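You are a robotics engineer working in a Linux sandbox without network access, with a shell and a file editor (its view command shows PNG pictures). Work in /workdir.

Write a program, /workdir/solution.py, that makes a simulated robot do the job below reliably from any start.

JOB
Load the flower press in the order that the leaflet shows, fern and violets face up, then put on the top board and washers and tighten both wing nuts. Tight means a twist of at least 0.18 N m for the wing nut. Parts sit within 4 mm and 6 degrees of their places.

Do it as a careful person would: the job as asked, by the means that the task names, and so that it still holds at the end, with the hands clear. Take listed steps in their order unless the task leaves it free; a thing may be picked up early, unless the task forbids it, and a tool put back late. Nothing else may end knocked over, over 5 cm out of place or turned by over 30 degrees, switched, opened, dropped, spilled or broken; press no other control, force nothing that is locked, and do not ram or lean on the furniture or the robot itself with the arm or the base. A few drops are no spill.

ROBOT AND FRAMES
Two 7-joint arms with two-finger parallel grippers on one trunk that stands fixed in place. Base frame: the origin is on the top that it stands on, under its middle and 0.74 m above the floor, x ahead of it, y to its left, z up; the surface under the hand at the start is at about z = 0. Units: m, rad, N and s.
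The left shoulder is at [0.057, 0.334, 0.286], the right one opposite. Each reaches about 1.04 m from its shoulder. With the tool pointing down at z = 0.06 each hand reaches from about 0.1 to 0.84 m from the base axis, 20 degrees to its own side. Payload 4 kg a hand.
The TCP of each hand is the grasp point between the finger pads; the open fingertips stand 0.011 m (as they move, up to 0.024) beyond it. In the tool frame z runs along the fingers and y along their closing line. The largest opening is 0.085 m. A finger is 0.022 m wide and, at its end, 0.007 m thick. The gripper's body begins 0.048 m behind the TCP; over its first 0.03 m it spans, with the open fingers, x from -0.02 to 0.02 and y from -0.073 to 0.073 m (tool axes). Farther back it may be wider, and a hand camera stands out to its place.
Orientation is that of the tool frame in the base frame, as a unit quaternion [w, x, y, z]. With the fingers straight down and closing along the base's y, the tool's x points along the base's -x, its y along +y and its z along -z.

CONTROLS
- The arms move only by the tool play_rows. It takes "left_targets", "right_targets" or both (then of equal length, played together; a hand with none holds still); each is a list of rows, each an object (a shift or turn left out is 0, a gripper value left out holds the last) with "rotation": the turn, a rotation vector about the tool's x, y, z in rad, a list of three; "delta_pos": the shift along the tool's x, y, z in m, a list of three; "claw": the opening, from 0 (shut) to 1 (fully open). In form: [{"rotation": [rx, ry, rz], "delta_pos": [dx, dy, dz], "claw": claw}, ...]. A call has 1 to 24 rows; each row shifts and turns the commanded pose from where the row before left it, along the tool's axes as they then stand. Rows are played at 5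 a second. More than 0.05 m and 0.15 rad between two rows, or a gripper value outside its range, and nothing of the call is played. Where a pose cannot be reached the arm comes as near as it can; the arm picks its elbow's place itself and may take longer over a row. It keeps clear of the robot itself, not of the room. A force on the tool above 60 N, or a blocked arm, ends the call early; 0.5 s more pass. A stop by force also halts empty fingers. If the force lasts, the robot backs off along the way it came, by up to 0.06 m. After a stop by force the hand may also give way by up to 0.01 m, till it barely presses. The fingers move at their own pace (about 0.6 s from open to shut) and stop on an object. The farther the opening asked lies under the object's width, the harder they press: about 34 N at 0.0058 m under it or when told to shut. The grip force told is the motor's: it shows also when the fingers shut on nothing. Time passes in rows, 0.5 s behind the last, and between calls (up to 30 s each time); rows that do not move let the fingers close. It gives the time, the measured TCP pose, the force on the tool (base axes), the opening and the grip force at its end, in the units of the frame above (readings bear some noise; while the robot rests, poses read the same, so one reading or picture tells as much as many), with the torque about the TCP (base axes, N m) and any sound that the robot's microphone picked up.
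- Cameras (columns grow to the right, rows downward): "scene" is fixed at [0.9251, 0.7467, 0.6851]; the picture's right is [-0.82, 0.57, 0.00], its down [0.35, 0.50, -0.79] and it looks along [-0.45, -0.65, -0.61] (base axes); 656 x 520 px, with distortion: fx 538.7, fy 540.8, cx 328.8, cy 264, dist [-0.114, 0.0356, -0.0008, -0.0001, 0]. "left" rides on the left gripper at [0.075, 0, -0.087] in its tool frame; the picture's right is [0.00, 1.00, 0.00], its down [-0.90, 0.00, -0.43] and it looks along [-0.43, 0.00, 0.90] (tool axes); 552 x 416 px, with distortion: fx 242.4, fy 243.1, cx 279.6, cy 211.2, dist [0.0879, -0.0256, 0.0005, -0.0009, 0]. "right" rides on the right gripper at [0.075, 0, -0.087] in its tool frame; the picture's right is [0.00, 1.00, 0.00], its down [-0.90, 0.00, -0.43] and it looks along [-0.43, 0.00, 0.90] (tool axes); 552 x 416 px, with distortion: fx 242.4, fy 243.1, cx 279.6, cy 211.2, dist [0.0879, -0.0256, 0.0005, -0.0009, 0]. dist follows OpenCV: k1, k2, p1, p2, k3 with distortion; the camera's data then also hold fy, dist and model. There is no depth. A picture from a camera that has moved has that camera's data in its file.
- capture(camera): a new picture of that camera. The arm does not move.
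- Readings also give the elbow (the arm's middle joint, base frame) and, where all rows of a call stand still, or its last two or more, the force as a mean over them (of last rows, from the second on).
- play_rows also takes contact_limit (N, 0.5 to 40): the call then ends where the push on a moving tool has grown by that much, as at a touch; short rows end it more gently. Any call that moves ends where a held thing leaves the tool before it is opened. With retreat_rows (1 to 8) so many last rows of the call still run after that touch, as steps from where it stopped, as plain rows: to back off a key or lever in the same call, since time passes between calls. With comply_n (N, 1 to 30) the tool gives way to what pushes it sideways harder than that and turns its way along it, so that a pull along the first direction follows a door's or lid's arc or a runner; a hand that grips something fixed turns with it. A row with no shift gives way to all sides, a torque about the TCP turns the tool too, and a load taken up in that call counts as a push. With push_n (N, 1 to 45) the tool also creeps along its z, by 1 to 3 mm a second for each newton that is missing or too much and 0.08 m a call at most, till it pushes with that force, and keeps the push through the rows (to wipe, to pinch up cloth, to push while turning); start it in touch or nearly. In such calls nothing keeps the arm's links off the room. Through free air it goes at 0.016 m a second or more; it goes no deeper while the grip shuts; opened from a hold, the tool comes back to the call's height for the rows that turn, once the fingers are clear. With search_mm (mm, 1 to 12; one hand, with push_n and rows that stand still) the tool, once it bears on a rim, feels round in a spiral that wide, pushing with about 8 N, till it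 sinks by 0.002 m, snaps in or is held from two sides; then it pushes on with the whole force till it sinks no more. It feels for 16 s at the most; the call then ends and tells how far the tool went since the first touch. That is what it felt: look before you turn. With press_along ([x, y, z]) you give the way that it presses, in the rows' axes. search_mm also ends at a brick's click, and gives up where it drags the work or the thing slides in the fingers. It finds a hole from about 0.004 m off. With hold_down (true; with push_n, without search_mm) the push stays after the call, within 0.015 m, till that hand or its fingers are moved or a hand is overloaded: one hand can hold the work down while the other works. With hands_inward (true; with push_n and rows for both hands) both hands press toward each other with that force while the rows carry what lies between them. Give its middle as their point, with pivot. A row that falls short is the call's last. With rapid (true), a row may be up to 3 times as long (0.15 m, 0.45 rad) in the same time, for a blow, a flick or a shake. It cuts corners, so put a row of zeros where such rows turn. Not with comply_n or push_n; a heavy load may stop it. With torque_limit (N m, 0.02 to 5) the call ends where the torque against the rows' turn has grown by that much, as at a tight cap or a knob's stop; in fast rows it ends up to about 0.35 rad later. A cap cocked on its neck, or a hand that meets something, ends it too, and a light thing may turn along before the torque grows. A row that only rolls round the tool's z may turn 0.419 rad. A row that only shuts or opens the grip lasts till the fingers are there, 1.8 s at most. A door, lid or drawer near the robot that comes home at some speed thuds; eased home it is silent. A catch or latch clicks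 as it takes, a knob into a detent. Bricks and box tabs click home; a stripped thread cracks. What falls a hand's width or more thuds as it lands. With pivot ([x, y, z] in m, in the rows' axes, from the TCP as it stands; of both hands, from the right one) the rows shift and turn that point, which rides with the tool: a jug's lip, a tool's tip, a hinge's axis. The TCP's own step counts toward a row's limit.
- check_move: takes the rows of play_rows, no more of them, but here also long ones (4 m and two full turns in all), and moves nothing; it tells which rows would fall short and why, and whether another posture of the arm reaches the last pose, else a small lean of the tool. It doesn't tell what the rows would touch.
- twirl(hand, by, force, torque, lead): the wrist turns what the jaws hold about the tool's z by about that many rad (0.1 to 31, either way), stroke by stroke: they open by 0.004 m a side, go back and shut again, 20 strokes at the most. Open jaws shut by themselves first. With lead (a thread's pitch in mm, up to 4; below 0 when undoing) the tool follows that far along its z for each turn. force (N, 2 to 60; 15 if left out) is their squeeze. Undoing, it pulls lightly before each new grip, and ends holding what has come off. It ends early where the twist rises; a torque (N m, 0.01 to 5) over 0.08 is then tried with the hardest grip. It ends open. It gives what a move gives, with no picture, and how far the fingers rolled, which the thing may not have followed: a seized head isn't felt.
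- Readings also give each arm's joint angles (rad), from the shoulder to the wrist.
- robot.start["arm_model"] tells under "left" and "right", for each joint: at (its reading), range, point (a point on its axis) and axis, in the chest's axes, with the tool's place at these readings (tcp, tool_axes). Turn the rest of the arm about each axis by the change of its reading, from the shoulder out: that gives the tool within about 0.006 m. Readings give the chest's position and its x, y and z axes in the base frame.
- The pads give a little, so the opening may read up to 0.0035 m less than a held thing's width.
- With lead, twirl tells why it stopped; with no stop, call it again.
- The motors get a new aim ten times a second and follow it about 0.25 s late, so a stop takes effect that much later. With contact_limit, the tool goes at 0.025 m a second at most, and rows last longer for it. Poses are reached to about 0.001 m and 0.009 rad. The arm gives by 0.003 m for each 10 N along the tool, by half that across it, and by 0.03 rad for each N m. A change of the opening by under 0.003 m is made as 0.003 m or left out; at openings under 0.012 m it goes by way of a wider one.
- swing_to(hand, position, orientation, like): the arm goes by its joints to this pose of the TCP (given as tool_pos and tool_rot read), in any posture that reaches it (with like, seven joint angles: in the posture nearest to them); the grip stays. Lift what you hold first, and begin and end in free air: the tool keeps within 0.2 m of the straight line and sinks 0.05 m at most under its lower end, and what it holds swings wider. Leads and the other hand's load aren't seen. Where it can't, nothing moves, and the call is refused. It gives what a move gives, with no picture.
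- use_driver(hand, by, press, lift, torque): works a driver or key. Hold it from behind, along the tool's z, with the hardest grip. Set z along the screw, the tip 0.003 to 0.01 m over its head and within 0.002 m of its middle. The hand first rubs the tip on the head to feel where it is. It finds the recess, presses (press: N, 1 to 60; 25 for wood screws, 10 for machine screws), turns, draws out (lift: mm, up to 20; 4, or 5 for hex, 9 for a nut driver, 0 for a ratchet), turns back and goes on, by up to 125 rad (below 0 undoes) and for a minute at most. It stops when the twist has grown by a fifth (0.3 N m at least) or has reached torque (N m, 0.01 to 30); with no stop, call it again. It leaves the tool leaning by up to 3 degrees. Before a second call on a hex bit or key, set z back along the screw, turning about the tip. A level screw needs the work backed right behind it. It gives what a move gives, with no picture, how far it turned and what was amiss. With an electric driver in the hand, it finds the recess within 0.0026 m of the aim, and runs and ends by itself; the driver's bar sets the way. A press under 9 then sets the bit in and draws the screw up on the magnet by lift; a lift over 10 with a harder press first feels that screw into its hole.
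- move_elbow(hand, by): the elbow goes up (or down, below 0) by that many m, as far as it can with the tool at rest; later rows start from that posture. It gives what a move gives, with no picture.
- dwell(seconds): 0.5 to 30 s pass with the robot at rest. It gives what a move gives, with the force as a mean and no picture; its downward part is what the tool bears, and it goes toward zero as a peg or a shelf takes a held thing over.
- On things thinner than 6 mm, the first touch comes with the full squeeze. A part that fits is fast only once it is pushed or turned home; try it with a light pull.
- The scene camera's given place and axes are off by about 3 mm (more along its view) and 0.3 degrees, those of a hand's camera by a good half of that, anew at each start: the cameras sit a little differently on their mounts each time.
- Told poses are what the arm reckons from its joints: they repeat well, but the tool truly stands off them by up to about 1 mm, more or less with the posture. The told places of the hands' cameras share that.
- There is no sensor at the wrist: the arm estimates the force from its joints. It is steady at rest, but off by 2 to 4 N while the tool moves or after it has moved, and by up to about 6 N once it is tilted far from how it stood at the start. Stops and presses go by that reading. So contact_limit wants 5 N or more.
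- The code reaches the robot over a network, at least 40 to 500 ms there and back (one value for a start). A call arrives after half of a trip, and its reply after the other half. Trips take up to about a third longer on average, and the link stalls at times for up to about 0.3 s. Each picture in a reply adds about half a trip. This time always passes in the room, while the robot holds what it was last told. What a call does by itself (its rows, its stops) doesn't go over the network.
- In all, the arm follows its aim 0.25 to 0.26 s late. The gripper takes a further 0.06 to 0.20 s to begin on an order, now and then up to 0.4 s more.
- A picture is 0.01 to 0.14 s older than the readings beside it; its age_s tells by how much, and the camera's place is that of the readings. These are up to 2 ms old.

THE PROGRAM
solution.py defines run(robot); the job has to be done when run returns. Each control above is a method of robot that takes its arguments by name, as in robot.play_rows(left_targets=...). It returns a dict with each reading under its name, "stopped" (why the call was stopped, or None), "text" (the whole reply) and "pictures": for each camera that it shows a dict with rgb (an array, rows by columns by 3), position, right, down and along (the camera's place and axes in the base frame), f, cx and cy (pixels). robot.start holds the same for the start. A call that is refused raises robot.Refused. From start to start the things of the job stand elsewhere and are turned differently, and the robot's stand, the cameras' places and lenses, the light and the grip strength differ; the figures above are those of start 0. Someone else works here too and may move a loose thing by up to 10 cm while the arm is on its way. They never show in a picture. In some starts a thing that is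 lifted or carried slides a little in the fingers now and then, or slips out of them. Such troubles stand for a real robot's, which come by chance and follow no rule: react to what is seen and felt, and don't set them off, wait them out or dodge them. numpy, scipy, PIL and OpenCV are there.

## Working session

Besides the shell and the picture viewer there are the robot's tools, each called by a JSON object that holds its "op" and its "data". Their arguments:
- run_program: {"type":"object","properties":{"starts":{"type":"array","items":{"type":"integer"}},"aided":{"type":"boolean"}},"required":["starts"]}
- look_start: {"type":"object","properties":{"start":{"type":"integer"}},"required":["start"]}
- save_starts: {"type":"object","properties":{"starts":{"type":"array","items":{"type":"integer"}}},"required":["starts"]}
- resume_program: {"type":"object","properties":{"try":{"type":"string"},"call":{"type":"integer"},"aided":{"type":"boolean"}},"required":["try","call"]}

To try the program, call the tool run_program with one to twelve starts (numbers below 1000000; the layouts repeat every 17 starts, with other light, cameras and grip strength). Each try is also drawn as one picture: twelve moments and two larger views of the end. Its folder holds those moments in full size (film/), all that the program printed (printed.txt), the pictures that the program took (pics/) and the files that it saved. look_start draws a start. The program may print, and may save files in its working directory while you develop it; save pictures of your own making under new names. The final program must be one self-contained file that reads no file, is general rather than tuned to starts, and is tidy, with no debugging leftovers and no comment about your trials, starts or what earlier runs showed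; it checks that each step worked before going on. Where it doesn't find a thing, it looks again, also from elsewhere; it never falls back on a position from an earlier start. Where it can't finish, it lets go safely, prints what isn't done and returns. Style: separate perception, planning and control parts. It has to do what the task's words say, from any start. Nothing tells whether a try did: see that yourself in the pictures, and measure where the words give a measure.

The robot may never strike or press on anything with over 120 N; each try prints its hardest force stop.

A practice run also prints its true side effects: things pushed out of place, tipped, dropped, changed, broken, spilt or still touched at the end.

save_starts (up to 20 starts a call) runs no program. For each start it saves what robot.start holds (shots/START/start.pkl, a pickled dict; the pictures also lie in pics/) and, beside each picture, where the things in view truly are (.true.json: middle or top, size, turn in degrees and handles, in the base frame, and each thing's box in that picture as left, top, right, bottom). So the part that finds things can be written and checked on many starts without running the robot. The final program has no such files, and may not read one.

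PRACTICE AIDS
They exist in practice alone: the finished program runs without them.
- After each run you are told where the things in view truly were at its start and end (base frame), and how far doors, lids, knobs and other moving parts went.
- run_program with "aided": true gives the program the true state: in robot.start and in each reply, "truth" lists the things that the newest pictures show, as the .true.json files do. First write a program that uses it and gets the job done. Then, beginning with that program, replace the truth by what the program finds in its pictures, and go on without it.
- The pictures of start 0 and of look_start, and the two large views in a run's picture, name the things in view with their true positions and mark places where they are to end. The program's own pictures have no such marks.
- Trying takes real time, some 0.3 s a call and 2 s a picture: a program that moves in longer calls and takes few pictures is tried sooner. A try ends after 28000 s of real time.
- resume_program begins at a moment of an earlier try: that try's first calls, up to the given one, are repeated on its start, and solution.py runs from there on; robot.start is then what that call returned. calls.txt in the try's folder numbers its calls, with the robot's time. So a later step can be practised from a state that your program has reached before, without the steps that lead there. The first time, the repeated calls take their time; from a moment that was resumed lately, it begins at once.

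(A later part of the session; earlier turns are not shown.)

View /workdir/dev/a.png

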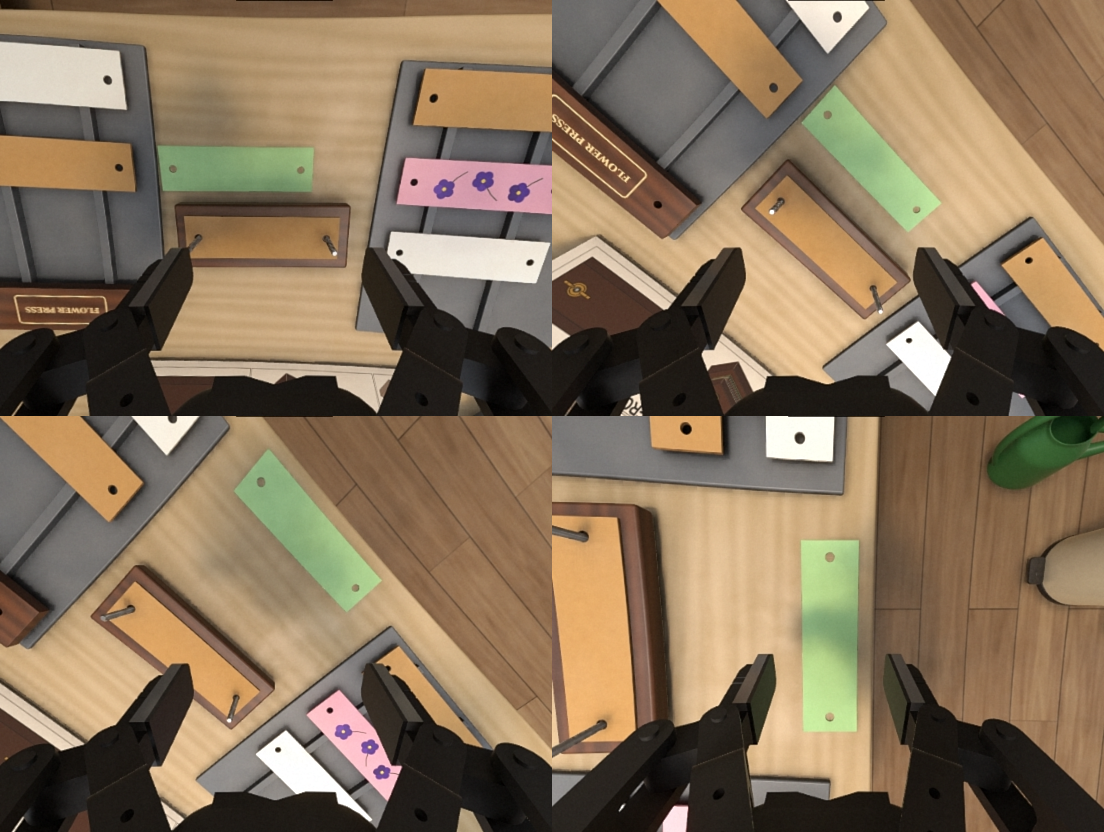

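```bash
cd /workdir; grep -E "INJECTED|examine_layer|drag |!!|note_stacked|stop" runs/039_start4/trace.txt | cut -c1-230 | awk 'NR<=22 || NR>70' | head -110
```

```text
  73.3 w  111 note_stacked V8 vent card -> True 
 100.6 w  166 note_stacked V12 fern blotter -> True 
 118.0 w  198 INJECTED cover blotter [516.5 -19.2  20. ] 0.03
 118.0 w  198 !! load_layer False cover blotter Trouble injected drop
 119.2 w  200 note_stacked V14 cover blotter -> False 
 130.1 w  217 examine_layer <cover blotter [520. -10.  10.] y90.0 t0.0 r0 s0.91> -> <cover blotter [516.4 -18.4   2. ] y89.4 t0.0 r0 s1.00> 
 140.7 w  232 drag right [516.4 -18.4  26. ][525.   0.   0.] [539.5 -24.6  26. ][525.   0.   0.] -> None [539.7 -22.8  80.1][-194.9   -0.1    0.1]
 144.1 w  239 examine_layer <cover blotter [532.6 -22.7   2. ] y89.4 t0.0 r0 s1.00> -> <cover blotter [536.1 -22.    2. ] y89.3 t0.0 r0 s1.00> 
 154.1 w  255 drag right [536.1 -22.   26. ][120.   0.   0.] [548.3 -15.   26. ][120.   0.   0.] -> None [548.2 -14.9  81. ][-240.     0.1    0.1]
 157.1 w  261 examine_layer <cover blotter [544.6 -17.1   2. ] y89.3 t0.0 r0 s1.00> -> <cover blotter [545.8 -16.3   2. ] y89.3 t0.0 r0 s1.00> 
 168.1 w  278 drag right [545.8 -16.3  26. ][120.   0.   0.] [557.9  -9.3  26. ][120.   0.   0.] -> None [558.3  -8.7  81.1][-240.     0.2   -0. ]
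 171.1 w  284 examine_layer <cover blotter [554.3 -11.4   2. ] y89.3 t0.0 r0 s1.00> -> <cover blotter [555.6 -10.    2. ] y89.4 t0.0 r0 s1.00> 
 190.2 w  317     stop stopped in row 6 (right hand): the held thing left the tool; the commanded pose is now the measured one
 192.1 w  317 !! begin  Trouble the cover blotter slipped out of the right hand
 192.1 w  317 !! load_layer True cover blotter Trouble the cover blotter slipped out of the right hand
 207.3 w  338 note_stacked V26 cover blotter -> False 
 220.4 w  356 examine_layer <cover blotter [500. -15.  10.] y100.0 t0.0 r0 s0.86> -> <cover blotter [506.5 -11.3  14.8] y96.5 t22.1 r3 s1.00> 
 259.1 w  431 note_stacked V33 cover blotter -> True 
 287.0 w  483 note_stacked V37 vent card -> True 
 299.8 w  510     stop stopped in row 11 (right hand): the held thing left the tool; the commanded pose is now the measured one
 303.1 w  510 !! begin  Trouble the violet blotter slipped out of the right hand
 303.1 w  510 !! load_layer False violet blotter Trouble the violet blotter slipped out of the right hand
 734.2 w 1251 drag left [385.  -12.9  36. ][270.   0.   0.] [361.  -12.9  36. ][270.   0.   0.] -> None [361.4 -13.5  91.4][270.1  -0.2   0.1]
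 737.1 w 1257 examine_layer <cover blotter [373.2 -12.9  12. ] y90.1 t24.4 r-0 s1.00> -> <cover blotter [390.3 -13.6  12.1] y90.1 t24.4 r-0 s1.00> 
 746.3 w 1274 drag left [385.3 -13.6  36.1][270.   0.   0.] [361.3 -13.6  36.1][270.   0.   0.] -> None [361.7 -13.   90.5][270.2   0.   -0. ]
 749.5 w 1280 examine_layer <cover blotter [373.5 -13.6  12.1] y90.1 t24.4 r-0 s1.00> -> <cover blotter [389.7 -13.3  12. ] y90.1 t24.4 r-0 s1.00> 
 759.3 w 1298 drag left [384.7 -13.3  36. ][270.   0.   0.] [360.7 -13.3  36. ][270.   0.   0.] -> None [360.7 -13.6  90.5][269.8  -0.2  -0. ]
 762.1 w 1304 examine_layer <cover blotter [372.9 -13.3  12. ] y90.1 t24.4 r-0 s1.00> -> <cover blotter [389.5 -13.3  11.9] y90.0 t24.4 r-0 s0.76> 
 771.7 w 1322 drag left [384.5 -13.3  35.9][270.   0.   0.] [360.5 -13.3  35.9][270.   0.   0.] -> None [361.1 -13.2  90.9][270.1  -0.3   0. ]
 774.6 w 1328 examine_layer <cover blotter [372.7 -13.3  11.9] y90.0 t24.4 r-0 s0.76> -> <cover blotter [390.2 -13.5  12.1] y90.1 t24.4 r0 s1.00> 
 783.6 w 1344 drag left [385.2 -13.5  36.1][270.   0.   0.] [361.2 -13.5  36.1][270.   0.   0.] -> None [361.6 -13.3  91.2][270.    0.2  -0. ]
 783.6 w 1344 !! load_layer True cover blotter Trouble the cover blotter cannot be taken as it lies
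 799.2 w 1364 note_stacked V115 cover blotter -> False 
 810.6 w 1380 examine_layer <cover blotter [395. -15.  10.] y90.0 t0.0 r0 s0.62> -> <cover blotter [392.  -12.6  12.1] y89.9 t24.4 r-0 s1.00> 
 820.6 w 1399 drag right [382.  -12.6  36.1][270.   0.   0.] [358.  -12.6  36.1][270.   0.   0.] -> None [358.4 -12.9  83.1][-90.2   0.   -0.2]
 823.4 w 1405 examine_layer <cover blotter [375.2 -12.6  12.1] y89.9 t24.4 r-0 s1.00> -> <cover blotter [392.1 -12.4  12.1] y89.9 t24.4 r-0 s1.00> 
 834.4 w 1424 drag right [382.1 -12.4  36.1][270.   0.   0.] [358.1 -12.4  36.1][270.   0.   0.] -> None [357.9 -12.5  79.5][-90.1   0.1   0.4]
 837.4 w 1429 examine_layer <cover blotter [375.3 -12.4  12.1] y89.9 t24.4 r-0 s1.00> -> <cover blotter [392.1 -12.9  12.1] y89.9 t24.4 r0 s0.97> 
 847.0 w 1448 drag right [382.1 -12.9  36.2][270.   0.   0.] [358.1 -12.9  36.2][270.   0.   0.] -> None [358.5 -12.7  83.2][-89.8   0.2  -0. ]
 849.7 w 1454 examine_layer <cover blotter [375.3 -12.9  12.1] y89.9 t24.4 r0 s0.97> -> <cover blotter [391.5 -12.9  11.9] y89.9 t24.4 r-0 s0.83> 
 859.5 w 1472 drag right [381.5 -12.9  35.9][270.   0.   0.] [357.5 -12.9  35.9][270.   0.   0.] -> None [357.8 -12.7  81.1][-89.8   0.2  -0. ]
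 862.4 w 1478 examine_layer <cover blotter [374.7 -12.9  11.9] y89.9 t24.4 r-0 s0.83> -> <cover blotter [391.9 -12.5  12.1] y89.9 t24.4 r-0 s0.97> 
 873.2 w 1497 drag right [381.9 -12.5  36.2][270.   0.   0.] [357.9 -12.5  36.2][270.   0.   0.] -> None [358.3 -13.3  79. ][-90.2   0.1   0.1]
 876.0 w 1502 examine_layer <cover blotter [375.1 -12.5  12.1] y89.9 t24.4 r-0 s0.97> -> <cover blotter [391.  -12.6  12.1] y89.9 t24.4 r-0 s1.00> 
 886.5 w 1524 drag right [386.  -12.6  36.1][270.   0.   0.] [362.  -12.6  36.1][270.   0.   0.] -> None [361.  -12.6  83.7][-89.8   0.1   0.2]
 886.5 w 1524 !! load_layer True cover blotter Trouble the cover blotter cannot be taken as it lies
 894.4 w 1533 note_stacked V129 cover blotter -> False 
 907.4 w 1551 examine_layer <cover blotter [395. -15.  10.] y90.0 t0.0 r0 s0.63> -> <cover blotter [390.9 -12.3  12.1] y89.9 t24.4 r-0 s0.98> 
 917.7 w 1575 drag right [390.9 -12.3  36.1][165.   0.   0.] [367.7  -6.1  36.1][165.   0.   0.] -> None [367.7  -5.7  90. ][-195.1    0.1    0. ]
 921.7 w 1583 examine_layer <cover blotter [374.6  -8.   12.1] y89.9 t24.4 r-0 s0.98> -> <cover blotter [390.3 -12.5  12. ] y89.9 t24.4 r-0 s1.00> 
 931.6 w 1605 drag right [390.3 -12.5  36. ][150.   0.   0.] [369.5  -0.5  36. ][150.   0.   0.] -> None [369.2  -1.2  91. ][-209.8   -0.1   -0.1]
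 935.4 w 1612 examine_layer <cover blotter [375.8  -4.1  12. ] y89.9 t24.4 r-0 s1.00> -> <cover blotter [389.9 -12.7  12. ] y89.8 t24.4 r0 s1.00> 
 944.1 w 1632 drag right [389.9 -12.7  36. ][150.   0.   0.] [369.1  -0.7  36. ][150.   0.   0.] -> None [368.1  -1.1  89.3][-210.2    0.2    0.1]
 947.3 w 1638 examine_layer <cover blotter [375.3  -4.3  12. ] y89.8 t24.4 r0 s1.00> -> <cover blotter [390.  -12.2  12. ] y89.9 t24.4 r-0 s1.00> 
 957.7 w 1663 drag right [390.  -12.2  36. ][150.   0.   0.] [369.2  -0.2  36. ][150.   0.   0.] -> None [369.7  -0.9  89. ][-210.1    0.1   -0.1]
 961.4 w 1670 examine_layer <cover blotter [375.4  -3.8  12. ] y89.9 t24.4 r-0 s1.00> -> <cover blotter [389.6 -12.2  12. ] y89.9 t24.4 r-0 s1.00> 
 971.2 w 1690 drag right [389.6 -12.2  36. ][150.   0.   0.] [368.9  -0.2  36. ][150.   0.   0.] -> None [369.2  -0.3  91.6][-209.8    0.1   -0.2]
 974.4 w 1696 examine_layer <cover blotter [375.1  -3.8  12. ] y89.9 t24.4 r-0 s1.00> -> <cover blotter [389.  -11.9  12. ] y89.9 t24.4 r0 s1.00> 
 984.4 w 1715 drag right [389.  -11.9  36. ][150.   0.   0.] [368.2   0.1  36. ][150.   0.   0.] -> None [368.    0.5  88.6][-210.1   -0.1    0.1]
 984.4 w 1715 !! load_layer True cover blotter Trouble the cover blotter cannot be taken as it lies
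 989.7 w 1721 note_stacked V143 cover blotter -> False 
1001.8 w 1738 examine_layer <cover blotter [390.  -5.  10.] y90.0 t0.0 r0 s0.79> -> <cover blotter [386.6 -12.8   2. ] y90.1 t0.0 r0 s0.75> 
1011.4 w 1752 drag left [382.3 -15.3  26. ][210.   0.   0.] [361.5 -27.3  26. ][210.   0.   0.] -> None [361.4 -26.9  85. ][210.1   0.1  -0.3]
1014.3 w 1758 examine_layer <cover blotter [372.  -21.2   2. ] y90.1 t0.0 r0 s0.75> -> <cover blotter [371.  -22.2   2. ] y90.2 t0.0 r0 s1.00> 
1024.8 w 1773 drag left [371.  -22.2  26. ][240.   0.   0.] [358.9 -15.2  26. ][240.   0.   0.] -> None [358.8 -14.7  84.5][239.7  -0.3   0.2]
1029.2 w 1781 examine_layer <cover blotter [362.5 -17.3   2. ] y90.2 t0.0 r0 s1.00> -> <cover blotter [362.3 -16.5   2. ] y90.1 t0.0 r0 s1.00> 
1040.4 w 1797 drag left [362.3 -16.5  26. ][240.   0.   0.] [369.3  -4.4  26. ][240.   0.   0.] -> None [369.   -3.5  84.2][240.    0.1   0.2]
1043.2 w 1804 examine_layer <cover blotter [367.2  -8.1   2. ] y90.1 t0.0 r0 s1.00> -> <cover blotter [366.8  -9.8   2. ] y90.1 t0.0 r0 s1.00> 
1055.2 w 1821 drag left [366.8  -9.8  26. ][240.   0.   0.] [373.8   2.3  26. ][240.   0.   0.] -> None [373.7   1.5  83.4][239.7  -0.1   0.1]
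1058.6 w 1828 examine_layer <cover blotter [371.7  -1.3   2. ] y90.1 t0.0 r0 s1.00> -> <cover blotter [372.6  -0.3   2. ] y90.1 t0.0 r0 s1.00> 
1068.2 w 1843 drag left [372.6  -0.3  26. ][240.   0.   0.] [360.4   6.7  26. ][240.   0.   0.] -> None [360.5   6.9  84.4][240.   -0.   -0.3]
1071.0 w 1849 examine_layer <cover blotter [364.1   4.6   2. ] y90.1 t0.0 r0 s1.00> -> <cover blotter [363.4   3.7   2. ] y89.9 t0.0 r0 s1.00> 
1080.9 w 1865 drag left [363.4   3.7  26. ][240.   0.   0.] [370.4  15.9  26. ][240.   0.   0.] -> None [369.9  16.3  85. ][239.9   0.1   0.1]
1080.9 w 1865 !! load_layer True cover blotter Trouble the cover blotter cannot be taken as it lies
1096.9 w 1886 note_stacked V158 cover blotter -> False 
1110.3 w 1904 examine_layer <cover blotter [375.  20.  10.] y90.0 t0.0 r0 s0.93> -> <cover blotter [367.7   8.9   2. ] y89.9 t0.0 r0 s1.00> 
1121.3 w 1921 drag left [367.7   8.9  26. ][90.  0.  0.] [367.7  22.9  26. ][90.  0.  0.] -> None [368.1  21.9  85.1][89.8  0.1 -0.2]
1124.2 w 1927 examine_layer <cover blotter [367.7  18.7   2. ] y89.9 t0.0 r0 s1.00> -> <cover blotter [368.4  18.3   2. ] y89.9 t0.0 r0 s1.00> 
1134.0 w 1942 drag left [368.4  18.3  26. ][90.  0.  0.] [368.4  32.3  26. ][90.  0.  0.] -> None [369.1  32.1  85.2][90.2 -0.1  0.1]
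1137.5 w 1949 examine_layer <cover blotter [368.4  28.1   2. ] y89.9 t0.0 r0 s1.00> -> <cover blotter [368.6  27.1   2. ] y89.9 t0.0 r0 s1.00> 
1195.8 w 2067 note_stacked V172 cover blotter -> False 
1195.8 w 2067 !! load_layer True cover blotter Trouble the cover blotter does not lie flat on the stack
```

```bash
cd /workdir; sed -n '/^ *303.1/,/^ *700\./p' runs/039_start4/trace.txt | grep -E "examine_layer|!!|note_stacked|stop|has_gone|lower|drag " | cut -c1-200 | head -48; tail -22 runs/039_start4/trace.txt | cut -c1-220
```

```text
 303.1 w  510 !! begin  Trouble the violet blotter slipped out of the right hand
 303.1 w  510 !! load_layer False violet blotter Trouble the violet blotter slipped out of the right hand
 306.2 w  516 note_stacked V39 violet blotter -> False 
 318.2 w  533 examine_layer <violet blotter [535.  10.  45.] y10.0 t0.0 r0 s0.89> -> <violet blotter [522.8 -15.9  20.7] y1.3 t12.7 r-13 s1.00> 
 327.5 w  545 lower left [527.  -15.4  34.6][-178.8  -12.7   -0. ] -> -0.0008 err [-0.   0.3 -0.8][ 0.2 -0.   0.2] F[0.5, -0.2, 4.1]
 333.0 w  552 !! close_on left Grasp([527.  -15.4  34.6][-178.8  -12.7   -0. ] feel=False c0) <violet blotter [523.8 -15.4  20.4] y1.2 t12.7 r-13 s1.00> BadGrip the fingers did not shut on it squarely
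 333.0 w  552 !! lift  BadGrip the fingers did not shut on it squarely
 333.0 w  552 !! load_layer True violet blotter BadGrip the fingers did not shut on it squarely
 344.0 w  567 note_stacked V45 violet blotter -> False 
 356.1 w  584 examine_layer <violet blotter [585. -30.  10.] y0.0 t0.0 r0 s0.96> -> <violet blotter [584.1 -35.7   2. ] y0.5 t0.0 r0 s1.00> 
 363.5 w  593 lower right [576.9 -35.6  27.5][  0.5 -19.5  -0. ] -> 0.0001 err [ 0.1 -0.   0.1][0.3 0.  0. ] F[-1.4, -1.8, -0.9]
 365.7 w  595 lower right [576.9 -35.6  15.5][  0.5 -19.5  -0. ] -> 0.0061 err [0.9 0.4 6.1][-0.2  0.   0.1] F[-1.0, -1.5, 1.1]
 387.9 w  643 lower right [451.1 -12.7  53.7][-90.2 -19.4  -0. ] -> -0.0005 err [ 0.1 -0.3 -0.5][-0.1  0.  -0.2] F[1.0, -1.0, 0.3]
 387.9 w  643 has_gone_on right -0.0005 -> True 
 391.0 w  650 note_stacked V52 violet blotter -> False 
 391.0 w  650 !! load_layer True violet blotter Trouble the violet blotter does not lie flat on the stack
 394.1 w  654 note_stacked V53 violet blotter -> True 
 407.8 w  670 lower left [580.8 216.4  30.2][-96.4   0.   -0. ] -> -0.0002 err [ 0.1 -0.4 -0.2][ 0.3  0.1 -0.1] F[0.9, -0.3, 5.0]
 416.0 w  696     stop stopped in row 12 (left hand): the held thing left the tool; the commanded pose is now the measured one
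 419.1 w  696 !! load_layer False cover blotter Trouble the cover blotter slipped out of the left hand
 420.5 w  699 note_stacked V56 cover blotter -> False 
 432.1 w  716 !! examine_layer <cover blotter [395. -15.  10.] y90.0 t0.0 r0 s0.57> NotThere no cover blotter lies where one was expected
 440.0 w  727 !! examine_layer <cover blotter [210. 190.  45.] y0.0 t0.0 r0 s0.49> NotThere no cover blotter lies where one was expected
 492.8 w  795 !! load_layer True cover blotter Trouble the next part is nowhere to be seen or out of reach
 506.6 w  812 note_stacked V72 cover blotter -> False 
 519.6 w  830 examine_layer <cover blotter [395. -15.  10.] y90.0 t0.0 r0 s0.57> -> <cover blotter [394.6 -12.2  12.3] y89.9 t24.4 r0 s0.75> 
 527.2 w  842 lower right [394.6 -12.2  24.3][345.   0.   0.] -> 0.0182 err [ 0.1 -0.4 18.2][ 0.1  0.  -0. ] F[0.3, -0.9, 2.4]
 531.0 w  852 drag right [394.6 -12.2  36.3][345.   0.   0.] [361.7  -3.4  36.3][345.   0.   0.] -> None [361.3  -3.7  87.7][-14.9   0.   -0. ]
 534.1 w  858 examine_layer <cover blotter [371.6  -6.1  12.3] y89.9 t24.4 r0 s0.75> -> <cover blotter [394.6 -12.3  12.2] y89.9 t24.4 r0 s1.00> 
 541.4 w  870 lower right [394.6 -12.3  24.2][345.   0.   0.] -> 0.0178 err [ 0.5  0.3 17.8][-0.1 -0.1  0.2] F[-0.9, -0.6, 0.9]
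 544.5 w  882 drag right [394.6 -12.3  36.2][345.   0.   0.] [361.8  -3.5  36.2][345.   0.   0.] -> None [361.8  -4.   85.3][-15.1  -0.1   0.2]
 548.7 w  889 examine_layer <cover blotter [371.6  -6.2  12.2] y89.9 t24.4 r0 s1.00> -> <cover blotter [394.6 -12.2  12.3] y89.9 t24.4 r0 s0.84> 
 556.0 w  901 lower right [394.6 -12.2  24.3][345.   0.   0.] -> 0.0175 err [-0.3 -0.1 17.5][0.1 0.1 0.1] F[-0.7, -0.9, 3.0]
 559.7 w  912 drag right [394.6 -12.2  36.3][345.   0.   0.] [361.7  -3.4  36.3][345.   0.   0.] -> None [360.9  -2.8  82.9][-14.9   0.1   0.1]
 563.0 w  918 examine_layer <cover blotter [371.6  -6.   12.3] y89.9 t24.4 r0 s0.84> -> <cover blotter [394.5 -12.3  12.3] y89.9 t24.4 r0 s0.76> 
 570.5 w  931 lower right [394.5 -12.3  24.3][345.   0.   0.] -> 0.0178 err [ 0.6  0.1 17.8][-0.1  0.  -0. ] F[-0.6, -1.4, 0.6]
 573.4 w  941 drag right [394.5 -12.3  36.3][345.   0.   0.] [361.6  -3.5  36.3][345.   0.   0.] -> None [361.6  -2.9  85.4][-15.1  -0.1  -0.1]
 576.8 w  948 examine_layer <cover blotter [371.5  -6.1  12.3] y89.9 t24.4 r0 s0.76> -> <cover blotter [394.4 -12.2  12.1] y89.9 t24.4 r0 s1.00> 
 583.3 w  958 lower right [394.4 -12.2  24.1][345.   0.   0.] -> 0.0183 err [ 0.4  0.5 18.3][ 0.2  0.  -0. ] F[-0.9, -0.9, 1.3]
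 586.4 w  971 drag right [394.4 -12.2  36.1][345.   0.   0.] [361.5  -3.4  36.1][345.   0.   0.] -> None [361.5  -3.   86.1][-14.8   0.1  -0.1]
 590.4 w  978 examine_layer <cover blotter [371.4  -6.   12.1] y89.9 t24.4 r0 s1.00> -> <cover blotter [394.2 -12.4  12.2] y89.9 t24.4 r0 s1.00> 
 597.1 w  989 lower right [394.2 -12.4  24.2][345.   0.   0.] -> 0.0176 err [ 0.2  0.1 17.6][ 0.1 -0.   0.1] F[-1.4, -1.1, 0.3]
 600.1 w  999 drag right [394.2 -12.4  36.2][345.   0.   0.] [361.3  -3.6  36.2][345.   0.   0.] -> None [361.2  -3.7  87. ][-14.9   0.   -0. ]
 600.1 w  999 !! load_layer True cover blotter Trouble the cover blotter cannot be taken as it lies
 605.4 w 1006 note_stacked V86 cover blotter -> False 
 616.8 w 1023 examine_layer <cover blotter [395. -15.  10.] y90.0 t0.0 r0 s0.58> -> <cover blotter [393.  -12.3  12. ] y89.9 t24.4 r0 s0.82> 
 623.4 w 1034 lower right [393.  -12.3  24. ][180.   0.   0.] -> 0.0173 err [-0.1 -0.2 17.3][-0.1 -0.2 -0. ] F[-1.0, -1.0, 0.3]
 626.7 w 1045 drag right [393.  -12.3  36. ][180.   0.   0.] [369.  -12.3  36. ][180.   0.   0.] -> None [368.4 -11.9  88.9][-180.1   -0.1   -0. ]
1168.1 w 1996 watch_held right -> (V167,0.0014) <cover blotter [-57.1   0.1  43. ] y-0.3 t160.8 r-19 s0.97> p-19.2
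1168.1 w 1996 measure_press V167 -> True <press base [451.4 -19.6  20. ] y90.0 t0.0 r0 s1.00>
1172.5 w 2006 watch_held right -> (V168,0.0009) <cover blotter [-57.9  -0.   43.1] y-0.3 t160.7 r-19 s1.00> p-19.2
1173.4 w 2008 settle right [451.9  49.3  92.6][-90.1 -19.2   0.5] -> None err [ 0.1 -0.2  0. ][ 0.1 -0.2  0.2]
1175.0 w 2013 lower right [451.9  49.3  56.2][-90.1 -19.2   0.5] -> 0.0299 err [-0.   0.1 29.9][ 0.1 -0.2  0.2] F[1.9, -0.2, 0.0]
1175.0 w 2013 has_gone_on right 0.0299 -> False 
1176.6 w 2019 watch_held right -> (V169,0.0005) <cover blotter [-57.9   0.   42.9] y-0.3 t160.9 r-19 s1.00> p-19.1
1177.7 w 2021 settle right [451.8  49.2  92.6][-90.2 -19.1   0.3] -> None err [-0.2 -0.1  0.5][-0.   0.2  0.1]
1179.4 w 2026 lower right [451.8  49.2  56.2][-90.2 -19.1   0.3] -> 0.0300 err [-0.   0.1 30. ][-0.2  0.2 -0. ] F[0.9, -1.5, -1.1]
1179.4 w 2026 has_gone_on right 0.0300 -> False 
1181.0 w 2031 watch_held right -> (V170,0.0022) <cover blotter [-58.5   0.   42.3] y-0.3 t161.8 r-18 s1.00> p-18.2
1185.0 w 2039 settle right [451.8  50.4  92.4][-90.2 -18.2   0.1] -> None err [ 0.3 -0.7  0.1][0.  0.1 0.3]
1186.6 w 2045 lower right [451.8  50.4  56. ][-90.2 -18.2   0.1] -> 0.0300 err [ 0.3 -0.5 30. ][0.  0.  0.3] F[0.9, -2.6, 1.9]
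1186.6 w 2045 has_gone_on right 0.0300 -> False 
1188.1 w 2050 watch_held right -> (V171,0.0015) <cover blotter [-58.6   0.   41.5] y-0.3 t162.3 r-18 s1.00> p-17.7
1189.1 w 2052 settle right [451.7  47.6  93.2][-90.2 -17.7   0.1] -> None err [-0.5  0.2 -0. ][-0.1  0.2 -0.1]
1192.3 w 2061 lower right [451.7  47.6  56.7][-90.2 -17.7   0.1] -> -0.0004 err [-0.8 -1.  -0.4][-0.1  0.1  0. ] F[2.0, -2.3, -0.6]
1192.3 w 2061 has_gone_on right -0.0004 -> True 
1194.1 w 2064 let_go right -> None [-0.4 -0.4 -0. ][-0.1  0.  -0.1] gap 0.0639
1195.8 w 2067 measure_press V172 -> False <press base [451.4 -19.6  20. ] y90.0 t0.0 r0 s1.00>
1195.8 w 2067 note_stacked V172 cover blotter -> False 
1195.8 w 2067 !! load_layer True cover blotter Trouble the cover blotter does not lie flat on the stack
```

```bash
cd /workdir; sed -n '1,/^class Kinematics/p' src/20_planning.py | head -130; grep -n "def finger_parts" -A14 src/10_perception.py
```

```text
# ======================================================================================
# Planning: what the arms can reach, what they would touch, and the way between two poses
# ======================================================================================

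UPPER_ARM, FOREARM, HAND_LENGTH = 0.421, 0.3145, 0.3095
REACH_RANGE = (0.262, 0.726)        # shoulder to wrist
WRIST_BEND_RANGE = (0.25, 1.95)
LEAST_BENDS = np.array([0.07, 0.18])    # with shoulder or wrist any straighter, the joints may flip over
ROW_SHIFT, ROW_TURN = 0.045, 0.14
TRAVEL_HEIGHT = 0.115
HIGH_TRAVEL = 0.36


def shoulder(side):
    return np.array([0.058, 0.333 * side, 0.286])


def hand_spheres(gap):
    """Spheres (x, y, z, radius) round the hand in tool axes; the first four are the fingers."""
    tip = fingertip_depth(gap)
    spheres = [(0, s * (gap / 2 + 0.003), tip - back, 0.012) for s in (1, -1) for back in (0.010, 0.030)]
    for s in (1, -1):
        spheres += [(0, s * (gap / 2 + 0.012), -0.035, 0.021), (0, s * (0.036 + 0.2 * gap), -0.062, 0.022),
                    (-0.039, s * 0.012, -0.096, 0.021), (0.060, s * 0.027, -0.153, 0.024)]
    spheres += [(0.080, 0, -0.099, 0.021), (0, 0, -0.100, 0.041), (0, 0, -0.135, 0.041)]
    spheres += [(0, 0, -back, 0.047) for back in (0.18, 0.22, 0.265, HAND_LENGTH)]
    return np.array(spheres)


def reference_posture(side, poses):
    """Elbow, wrist, reach, wrist bend and hand roll for these poses, with the elbow straight up."""
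    axes = tool_axes(poses)
    along = axes[:, :, 2]
    wrist = poses[:, :3] - HAND_LENGTH * along
    reach = np.linalg.norm(wrist - shoulder(side), axis=1)
    out = unit(wrist - shoulder(side))
    span = np.clip(reach, 0.11, UPPER_ARM + FOREARM - 1e-4)
    ahead = (UPPER_ARM ** 2 - FOREARM ** 2 + span ** 2) / (2 * span)
    above = np.sqrt(np.maximum(UPPER_ARM ** 2 - ahead ** 2, 0))
    elbow = shoulder(side) + out * ahead[:, None] + unit(UP - out * out[:, 2:]) * above[:, None]
    forearm = unit(wrist - elbow)
    bend = np.arccos(np.clip(np.sum(forearm * along, axis=1), -1, 1))
    hinge = unit(np.cross(forearm, along))
    roll = side * np.arctan2(-np.sum(np.cross(hinge, axes[:, :, 1]) * along, axis=1),
                             np.sum(hinge * axes[:, :, 1], axis=1))
    return elbow, wrist, reach, bend, roll


def upper_arm_lean(side, poses):
    """How far the upper arm leans out toward the hand. Where it would lean back, the elbow swings aside instead."""
    elbow, wrist = (points[:, :2] - shoulder(side)[:2] for points in reference_posture(side, np.atleast_2d(poses))[:2])
    return np.sum(elbow * unit(wrist), axis=1) / UPPER_ARM


def reach_strain(side, pose):
    """A cost that grows where the arm is nearly stretched out or folded up."""
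    reach = reference_posture(side, pose[None])[2][0]
    return 400 * max(0.0, reach - 0.66, 0.32 - reach) + 2000 * max(0.0, reach - 0.712)


class Kinematics:
122:def finger_parts(gap):
123-    """The corners of the fingers' pads and links, in tool axes."""
124-    tip, inner = fingertip_depth(gap), gap / 2
125-    pad = [(x, inner + y, tip + z) for x in (-0.011, 0.011)
126-           for y, z in ((0, 0), (0.007, 0), (0, -0.038), (0.014, -0.034))]
127-    link = [(x, y, z) for x in (-0.019, 0.019)
128-            for y, z in ((inner + 0.002, tip - 0.040), (inner + 0.016, tip - 0.034), (0.012, -0.070),
129-                         (inner + 0.034, tip - 0.055), (0.070, -0.070))]
130-    palm = [(x, y, z) for x, z in ((0.019, -0.048), (-0.019, -0.048), (0.037, -0.078)) for y in (0, 0.035)]
131-    return [np.array(part) * [1, side, 1] for part in (pad, link, palm) for side in (1, -1)]
132-
133-
134-def ground_grid(step, height):
135-    x, y = np.meshgrid(*(np.arange(low, high, step) for low, high in WORK_AREA.T))
136-    return np.stack([x, y, np.full_like(x, height)], axis=-1)
```

```bash
cd /workdir; cat runs/039_start0/printed.txt; awk '/put_on_stud wing nut/{f=1} f' runs/039_start0/trace.txt | grep -E "measure_brass|!!|sweep |stop|close_on|INJ|has_gone|take_over|set_down|@call" | cut -c1-260 | head -70
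```

```text
Trouble: injected drop.
Trouble: the fern blotter slipped out of the left hand.
Trouble: the vent card slipped out of the left hand.
Trouble: the top board slipped out of the right hand.
Trouble: injected drop.
Trouble: the washer slipped out of the left hand.
Trouble: the fingers did not shut on it squarely.
Trouble: injected drop.
Trouble: the fingers did not shut on it squarely.
Trouble: the fingers did not shut on it squarely.
Trouble: the fingers did not shut on it squarely.
Trouble: the fingers did not shut on it squarely.
Done: the press is loaded and both wing nuts are tight.
robot time 1022.1 cpu 90 pics 166
 574.6 w 1003 @call 473 put_on_stud wing nut
 579.1 w 1011 measure_brass left <wing nut [ 489.7 -296.5   13. ] y64.9 t90.3 r-17 s0.90> [ 491.6 -278.6   89.1][105.   20.1   0. ] -> <wing nut [ 488.5 -296.3   13. ] y64.1 t83.8 r-19 s0.87> 
 590.1 w 1026 measure_brass right <wing nut [ 488.5 -296.3   13. ] y64.1 t83.8 r-19 s0.87> [ 507.4 -274.2   94.8][66.3 19.3  0. ] -> <wing nut [ 489.9 -295.4   13.6] y63.7 t91.2 r-19 s0.86> 
 601.0 w 1041 !! close_on right Grasp([ 500.4 -293.5   33.5][63.3 19.2  0. ] feel=False c3) <wing nut [ 489.9 -295.4   13.6] y63.7 t91.2 r-19 s0.86> BadGrip the fingers did not shut on it squarely
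 601.0 w 1041 !! lift  BadGrip the fingers did not shut on it squarely
 601.0 w 1041 !! put_on_stud False wing nut BadGrip the fingers did not shut on it squarely
 608.7 w 1052 !! measure_brass right <wing nut [427.8 176.4   3.5] y0.0 t0.0 r0 s0.50> [427.8 176.4  92. ][105.   0.   0.] NotThere no brass part lies where one was expected
 620.7 w 1069 measure_brass left <wing nut [502.1 478.6   6. ] y-173.3 t0.0 r0 s0.76> [502.1 478.6  94.5][60.  0.  0.] -> <wing nut [502.9 478.5   6. ] y-170.9 t0.0 r0 s0.76> 
 625.7 w 1077 measure_brass left <wing nut [502.9 478.5   6. ] y-170.9 t0.0 r0 s0.76> [502.9 478.5  99.4][-260.9    0.     0. ] -> <wing nut [503.  478.4   6. ] y8.1 t0.0 r0 s0.77> 
 637.1 w 1090 close_on left Grasp([503.  478.4  34.4][98.1  0.   0. ] feel=False c0) <wing nut [503.  478.4   6. ] y8.1 t0.0 r0 s0.77> -> None gap 0.036 F 34.0 J [-0.1  0.8  0.3  1.8 -0.4  0.7  2.1]
 645.9 w 1104 INJECTED wing nut [511.4  78.6  20. ] 0.04
 645.9 w 1104 !! put_on_stud True wing nut Trouble injected drop
 664.6 w 1129 measure_brass right <wing nut [510.8  79.6   3.5] y0.0 t0.0 r0 s0.72> [510.8  79.6  92. ][300.   0.   0.] -> <wing nut [512.3  77.4  -0. ] y-90.2 t0.0 r0 s0.81> 
 670.7 w 1138 measure_brass right <wing nut [512.3  77.4  -0. ] y-90.2 t0.0 r0 s0.81> [512.3  77.4  93.4][-0.2  0.   0. ] -> <wing nut [512.3  77.9  -0. ] y89.7 t0.0 r0 s0.83> 
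 680.9 w 1149 !! close_on right Grasp([512.3  77.9  28.4][-0.3  0.   0. ] feel=False c0) <wing nut [512.3  77.9  -0. ] y89.7 t0.0 r0 s0.83> BadGrip the fingers did not shut on it squarely
 680.9 w 1149 !! lift  BadGrip the fingers did not shut on it squarely
 680.9 w 1149 !! put_on_stud True wing nut BadGrip the fingers did not shut on it squarely
 698.2 w 1171 measure_brass left <wing nut [554.9  -1.7   3.5] y0.0 t0.0 r0 s1.00> [554.9  -1.7  92. ][75.  0.  0.] -> <wing nut [557.1  -0.8   0. ] y80.2 t0.0 r0 s0.80> 
 710.8 w 1186 measure_brass right <wing nut [557.1  -0.8   0. ] y80.2 t0.0 r0 s0.80> [557.1  -0.8  93.4][170.2   0.    0. ] -> <wing nut [558.5  -0.3   0. ] y-99.4 t0.0 r0 s0.85> 
 717.9 w 1195 close_on right Grasp([558.5  -0.3  28.4][-189.4    0.     0. ] feel=False c0) <wing nut [558.5  -0.3   0. ] y-99.4 t0.0 r0 s0.85> -> None gap 0.036 F 33.1 J [ 0.6  1.   0.1  1.3 -0.1  0.9 -0.7]
 729.0 w 1221 has_gone_on right 0.0014 -> True 
 732.0 w 1228 @call 594 put_on_stud wing nut
 741.8 w 1242 measure_brass right <washer [ 497.7 -307.6   11.2] y0.0 t0.0 r0 s1.00> [ 497.7 -307.6   92. ][240.   0.   0.] -> <wing nut [ 497.7 -303.1   18.2] y73.5 t133.7 r17 s0.93> 
 752.5 w 1256 sweep right [ 501.3 -298.7   25.7][210.   0.   0.] [ 480.3 -262.4   25.7][210.   0.   0.] -> None 
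 755.6 w 1262 measure_brass right <wing nut [ 483.  -277.6   18.2] y73.5 t133.7 r17 s0.93> [ 489.1 -277.6   92.4][210.   0.   0.] -> <wing nut [ 488.6 -283.5   16.5] y55.4 t133.4 r17 s0.92> 
 765.4 w 1275 sweep right [ 492.  -281.1   25.7][210.   0.   0.] [ 476.  -253.4   25.7][210.   0.   0.] -> None 
 768.2 w 1281 measure_brass right <wing nut [ 477.4 -264.1   16.5] y55.4 t133.4 r17 s0.92> [ 483.3 -266.    90.6][210.   0.   0.] -> <wing nut [ 483.3 -273.6   17.4] y51.5 t134.3 r16 s0.90> 
 777.9 w 1307 sweep right [ 486.4 -271.5   25.7][210.   0.   0.] [ 470.4 -243.8   25.7][210.   0.   0.] -> None 
 780.8 w 1313 measure_brass right <wing nut [ 472.1 -254.2   17.4] y51.5 t134.3 r16 s0.90> [ 477.7 -256.4   91.4][210.   0.   0.] -> <wing nut [ 477.  -265.1   13.3] y53.0 t101.9 r23 s0.87> 
 790.1 w 1340 sweep right [ 480.2 -266.3   25.7][230.   0.   0.] [ 455.7 -245.7   25.7][230.   0.   0.] -> None 
 793.3 w 1346 measure_brass right <wing nut [ 459.8 -250.7   13.3] y53.0 t101.9 r23 s0.87> [ 466.9 -255.1   91.6][225.   0.   0.] -> <wing nut [ 466.1 -260.8   13.9] y68.3 t90.0 r21 s0.88> 
 797.3 w 1353 measure_brass right <wing nut [ 466.1 -260.8   13.9] y68.3 t90.0 r21 s0.88> [ 462.8 -292.    94.2][-111.7   21.     0. ] -> <wing nut [ 465.7 -261.8   13.8] y69.0 t89.9 r21 s0.87> 
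 808.7 w 1384 !! close_on right Grasp([ 471.1 -271.3   33.5][-111.   21.    0.] feel=False c2) <wing nut [ 465.7 -261.8   13.8] y69.0 t89.9 r21 s0.87> BadGrip the fingers did not shut on it squarely
 808.7 w 1384 !! lift  BadGrip the fingers did not shut on it squarely
 808.7 w 1384 !! put_on_stud False wing nut BadGrip the fingers did not shut on it squarely
 826.1 w 1408 measure_brass right <washer [ 469.7 -268.3   11.2] y0.0 t0.0 r0 s0.84> [ 469.7 -268.3   92. ][165.   0.   0.] -> <wing nut [ 468.9 -263.8   14.9] y72.1 t91.3 r24 s0.91> 
 831.5 w 1415 measure_brass right <wing nut [ 468.9 -263.8   14.9] y72.1 t91.3 r24 s0.91> [ 467.  -298.4   93.2][ 72.6 -23.5   0. ] -> <wing nut [ 468.  -265.5   13.9] y72.3 t90.1 r21 s0.88> 
 841.3 w 1442 !! close_on right Grasp([ 474.  -274.7   33.5][ 72.3 -21.2   0. ] feel=False c1) <wing nut [ 468.  -265.5   13.9] y72.3 t90.1 r21 s0.88> BadGrip the fingers did not shut on it squarely
 841.3 w 1442 !! lift  BadGrip the fingers did not shut on it squarely
 841.3 w 1442 !! put_on_stud True wing nut BadGrip the fingers did not shut on it squarely
 856.0 w 1460 !! measure_brass right <washer [476.  177.5  11.2] y0.0 t0.0 r0 s0.54> [476.  177.5  92. ][270.   0.   0.] NotThere no brass part lies where one was expected
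 868.6 w 1476 measure_brass right <washer [ 474.1 -269.9   11.2] y0.0 t0.0 r0 s0.80> [ 474.1 -269.9   92. ][315.   0.   0.] -> <wing nut [ 472.6 -264.8   12.9] y73.7 t88.8 r26 s0.89> 
 874.7 w 1484 measure_brass right <wing nut [ 472.6 -264.8   12.9] y73.7 t88.8 r26 s0.89> [ 470.1 -302.3   92.1][-106.9   25.7    0. ] -> <wing nut [ 472.9 -265.9   13.4] y73.3 t90.1 r30 s0.87> 
 883.8 w 1496 !! close_on right Grasp([ 478.3 -277.5   33.5][-106.6   30.     0. ] feel=False c15) <wing nut [ 472.9 -265.9   13.4] y73.3 t90.1 r30 s0.87> BadGrip the fingers did not shut on it squarely
 883.8 w 1496 !! lift  BadGrip the fingers did not shut on it squarely
 883.8 w 1496 !! put_on_stud True wing nut BadGrip the fingers did not shut on it squarely
 901.3 w 1519 measure_brass right <washer [ 477.9 -276.1   11.2] y0.0 t0.0 r0 s1.00> [ 477.9 -276.1   92. ][195.   0.   0.] -> <wing nut [ 482.6 -269.1   21. ] y59.6 t134.5 r17 s0.90> 
 911.2 w 1541 sweep right [ 487.6 -265.6   25.7][190.   0.   0.] [ 482.1 -234.1   25.7][190.   0.   0.] -> None 
 914.7 w 1548 measure_brass right <wing nut [ 478.7 -247.1   21. ] y59.6 t134.5 r17 s0.90> [ 484.6 -248.5   95. ][195.   0.   0.] -> <wing nut [ 478.3 -258.4   14. ] y51.3 t110.9 r19 s0.88> 
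 924.9 w 1572 sweep right [ 484.2 -257.5   25.7][190.   0.   0.] [ 478.7 -226.    25.7][190.   0.   0.] -> None 
 928.8 w 1578 measure_brass right <wing nut [ 474.4 -236.3   14. ] y51.3 t110.9 r19 s0.88> [ 481.2 -240.4   91. ][195.   0.   0.] -> <wing nut [ 476.5 -249.8   15.6] y49.5 t108.1 r25 s0.88> 
 938.6 w 1604 sweep right [ 482.5 -249.1   25.7][190.   0.   0.] [ 477.  -217.6   25.7][190.   0.   0.] -> None 
 942.1 w 1610 measure_brass right <wing nut [ 472.6 -227.7   15.6] y49.5 t108.1 r25 s0.88> [ 479.5 -232.    93. ][195.   0.   0.] -> <wing nut [ 475.5 -239.2   14. ] y49.2 t103.6 r24 s0.88> 
 952.0 w 1630 sweep right [ 479.7 -239.7   28.1][210.  -17.2   0. ] [ 463.7 -211.9   28.1][210.  -17.2   0. ] -> None 
 955.2 w 1636 measure_brass right <wing nut [ 464.3 -219.8   14. ] y49.2 t103.6 r24 s0.88> [ 471.1 -224.5   92. ][195.   0.   0.] -> <wing nut [ 469.7 -232.3   13.3] y51.3 t89.7 r19 s0.90> 
 960.8 w 1645 measure_brass right <wing nut [ 469.7 -232.3   13.3] y51.3 t89.7 r19 s0.90> [ 466.5 -249.9   96.7][-128.8   10.8    0. ] -> <wing nut [ 469.5 -232.5   13.3] y51.7 t89.6 r19 s0.92> 
 970.7 w 1658 close_on right Grasp([ 473.9 -240.6   32.8][-128.4   10.6    0. ] feel=False c13) <wing nut [ 469.5 -232.5   13.3] y51.7 t89.6 r19 s0.92> -> None gap 0.0172 F 21.5 J [-0.   0.7 -0.2  2.1  0.   0.3  0.8]
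 991.8 w 1706 take_over left [401.  149.8 109.5][-90.  -45.9   0.2] 0.0360 -> None 
1015.1 w 1753 has_gone_on left 0.0008 -> True 
```

```bash
cd /workdir; for r in runs/03[0-9]_* runs/02[5-9]_*; do grep -H -B3 -E "close_on (left|right) Grasp.*<wing nut" $r/trace.txt 2>/dev/null | grep -E "close_on|shut " | python3 -c "
import sys,re
last=None
for l in sys.stdin:
    if ' shut ' in l and 'close_on' not in l: last=l; continue
    if last and '0.0170' in last:
        g=re.search(r'gap ([\d.]+) F ([\d.]+)',last); m=re.search(r'Grasp\((\[.*?\])(\[.*?\]) feel=\w+ (c\d+)\) <wing nut (\[.*?\]) (y\S+) (t\S+) (r\S+)',l)
        print('$r'[5:], 'FAIL' if '!!' in l else 'ok  ', g.groups(), *m.groups())
"; done
```

```text
036_start14 ok   ('0.0173', '34.0') [ 199.8 -291.4   32.2] [-248.5   -4.1    0. ] c17 [ 191.4 -293.2   13. ] y111.4 t90.2 r16
039_start0 FAIL ('0.0128', '33.9') [ 500.4 -293.5   33.5] [63.3 19.2  0. ] c3 [ 489.9 -295.4   13.6] y63.7 t91.2 r-19
039_start0 FAIL ('0.0096', '33.2') [ 471.1 -271.3   33.5] [-111.   21.    0.] c2 [ 465.7 -261.8   13.8] y69.0 t89.9 r21
039_start0 FAIL ('0.0088', '33.5') [ 474.  -274.7   33.5] [ 72.3 -21.2   0. ] c1 [ 468.  -265.5   13.9] y72.3 t90.1 r21
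039_start0 FAIL ('0.012', '33.7') [ 478.3 -277.5   33.5] [-106.6   30.     0. ] c15 [ 472.9 -265.9   13.4] y73.3 t90.1 r30
039_start0 ok   ('0.0172', '21.5') [ 473.9 -240.6   32.8] [-128.4   10.6    0. ] c13 [ 469.5 -232.5   13.3] y51.7 t89.6 r19
039_start16 ok   ('0.0169', '39.0') [692.4 397.1  26.2] [-107.1    3.2    0. ] c0 [700.8 395.6   7. ] y-107.1 t89.6 r-3
039_start16 ok   ('0.0172', '35.5') [531.4  55.9  28.4] [-68.1   8.5   0. ] c27 [538.2  61.7   7. ] y-68.9 t87.3 r-17
039_start7 ok   ('0.017', '36.1') [627.3 226.9  33.1] [-229.6  -13.1    0. ] c1 [618.  224.7  13.1] y130.2 t90.7 r13
039_start9 ok   ('0.0172', '33.2') [414.1 511.7  26.3] [-152.5    6.6    0. ] c18 [412.1 520.2   7.3] y27.3 t90.6 r19
039_start9 ok   ('0.0168', '34.0') [ 468.2 -336.2   28.7] [ 64.9 -10.7   0. ] c13 [ 477.4 -336.6    7. ] y-115.1 t90.2 r-11
039_start9 ok   ('0.0172', '29.1') [360.2 -26.9  27.2] [ 80.7 -14.7   0. ] c1 [369.4 -23.5   7. ] y80.5 t89.2 r15
```

```bash
cd /workdir; ls runs | sed 's/_start.*//' | uniq | tr '\n' ' '; for r in runs/0[123][0-9]_*; do grep -H -B3 -E "close_on (left|right) Grasp.*<wing nut" $r/trace.txt 2>/dev/null | grep -E "close_on|shut " | python3 -c "
import sys,re
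last=None
for l in sys.stdin:
    if ' shut ' in l and 'close_on' not in l: last=l; continue
    m=re.search(r'Grasp\((\[.*?\])(\[.*?\]).*? (c\d+)\).*<wing nut (\[.*?\]) (y\S+) (t\S+) (r?\S+)',l)
    if last and m and float(m.group(6)[1:])>60 and '0.0360' not in last:
        g=re.search(r'gap ([\d.]+) F ([\d.]+)',last)
        print('$r'[5:], 'FAIL' if '!!' in l else 'ok  ', g.groups(), *m.groups())
"; done | grep -v "^03[69]"; grep -n -B8 -A1 "601.0 w 1041 !! close_on" runs/039_start0/trace.txt | cut -c1-220; sed -n '/^BRASS_SHAPES/,/^$/p' src/11_brass.py
```

```text
002 003 005 006 007 008 009 010 011 012 013 014 015 016 017 018 019 020 021 022 023 024 025 026 027 028 029 030 031 032 033 034 035 036 037 038 039 347- 579.1 w 1011 measure_brass left <wing nut [ 489.7 -296.5   13. ] y64.9 t90.3 r-17 s0.90> [ 491.6 -278.6   89.1][105.   20.1   0. ] -> <wing nut [ 488.5 -296.3   13. ] y64.1 t83.8 r-19 s0.87> 
348- 588.5 w 1021 begin  -> Opt(right [ 534.6 -212.2   94.8][66.3 19.3  0. ] c6) 
349- 588.5 w 1022 brass_spots V94 0.0139 -> (<wing nut [ 497.4 -300.8    5.4] y0.0 t0.0 r0 s1.00>) 
350- 590.1 w 1026 measure_brass right <wing nut [ 488.5 -296.3   13. ] y64.1 t83.8 r-19 s0.87> [ 507.4 -274.2   94.8][66.3 19.3  0. ] -> <wing nut [ 489.9 -295.4   13.6] y63.7 t91.2 r-19 s0.86> 
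351- 593.7 w 1030 settle right [ 500.4 -293.5   55.5][63.3 19.2  0. ] -> None err [ 0.  -0.4  0.7][ 0.2  0.1 -0.3]
352- 595.2 w 1032 lower right [ 500.4 -293.5   33.5][63.3 19.2  0. ] -> -0.0000 err [-0.3 -0.3 -0. ][ 0.2  0.1 -0.3] F[0.3, 2.0, 2.1]
353- 598.2 w 1038 shut right 0.0170 0.0000 -> None gap 0.0128 F 33.9 [ 500.4 -294.    35.6][-296.8   19.5    0. ]
354- 598.2 w 1038 hold right <wing nut [ 489.9 -295.4   13.6] y63.7 t91.2 r-19 s0.86> 0.0085 -> None <wing nut [-1.8  8.5 22.9] y180.0 t90.0 r-0 s0.86>
355: 601.0 w 1041 !! close_on right Grasp([ 500.4 -293.5   33.5][63.3 19.2  0. ] feel=False c3) <wing nut [ 489.9 -295.4   13.6] y63.7 t91.2 r-19 s0.86> BadGrip the fingers did not shut on it squarely
356- 601.0 w 1041 !! lift  BadGrip the fingers did not shut on it squarely
BRASS_SHAPES = {"wing nut": [np.vstack([ring(HUB_RADIUS, 0), ring(HUB_RADIUS, HUB_HEIGHT)]), wing(1), wing(-1),
                             ring(NUT_BORE, 0), ring(NUT_BORE, HUB_HEIGHT)],
                "washer": [np.vstack([ring(WASHER_RADIUS, 0, 32), ring(WASHER_RADIUS, WASHER_THICKNESS, 32)]),
                           ring(WASHER_BORE, 0), ring(WASHER_BORE, WASHER_THICKNESS)],
                "stud": [np.vstack([ring(STUD_RADIUS, -0.015), ring(STUD_RADIUS, -0.001), ring(0.0022, 0)]),
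                         ring(1e-5, 0), ring(1e-5, 0)]}
BRASS_CORNERS = {kind: np.vstack(shape) for kind, shape in BRASS_SHAPES.items()}
BRASS_MIDDLE = {"wing nut": 0.0085 * UP, "washer": WASHER_THICKNESS / 2 * UP, "stud": -0.007 * UP}
```

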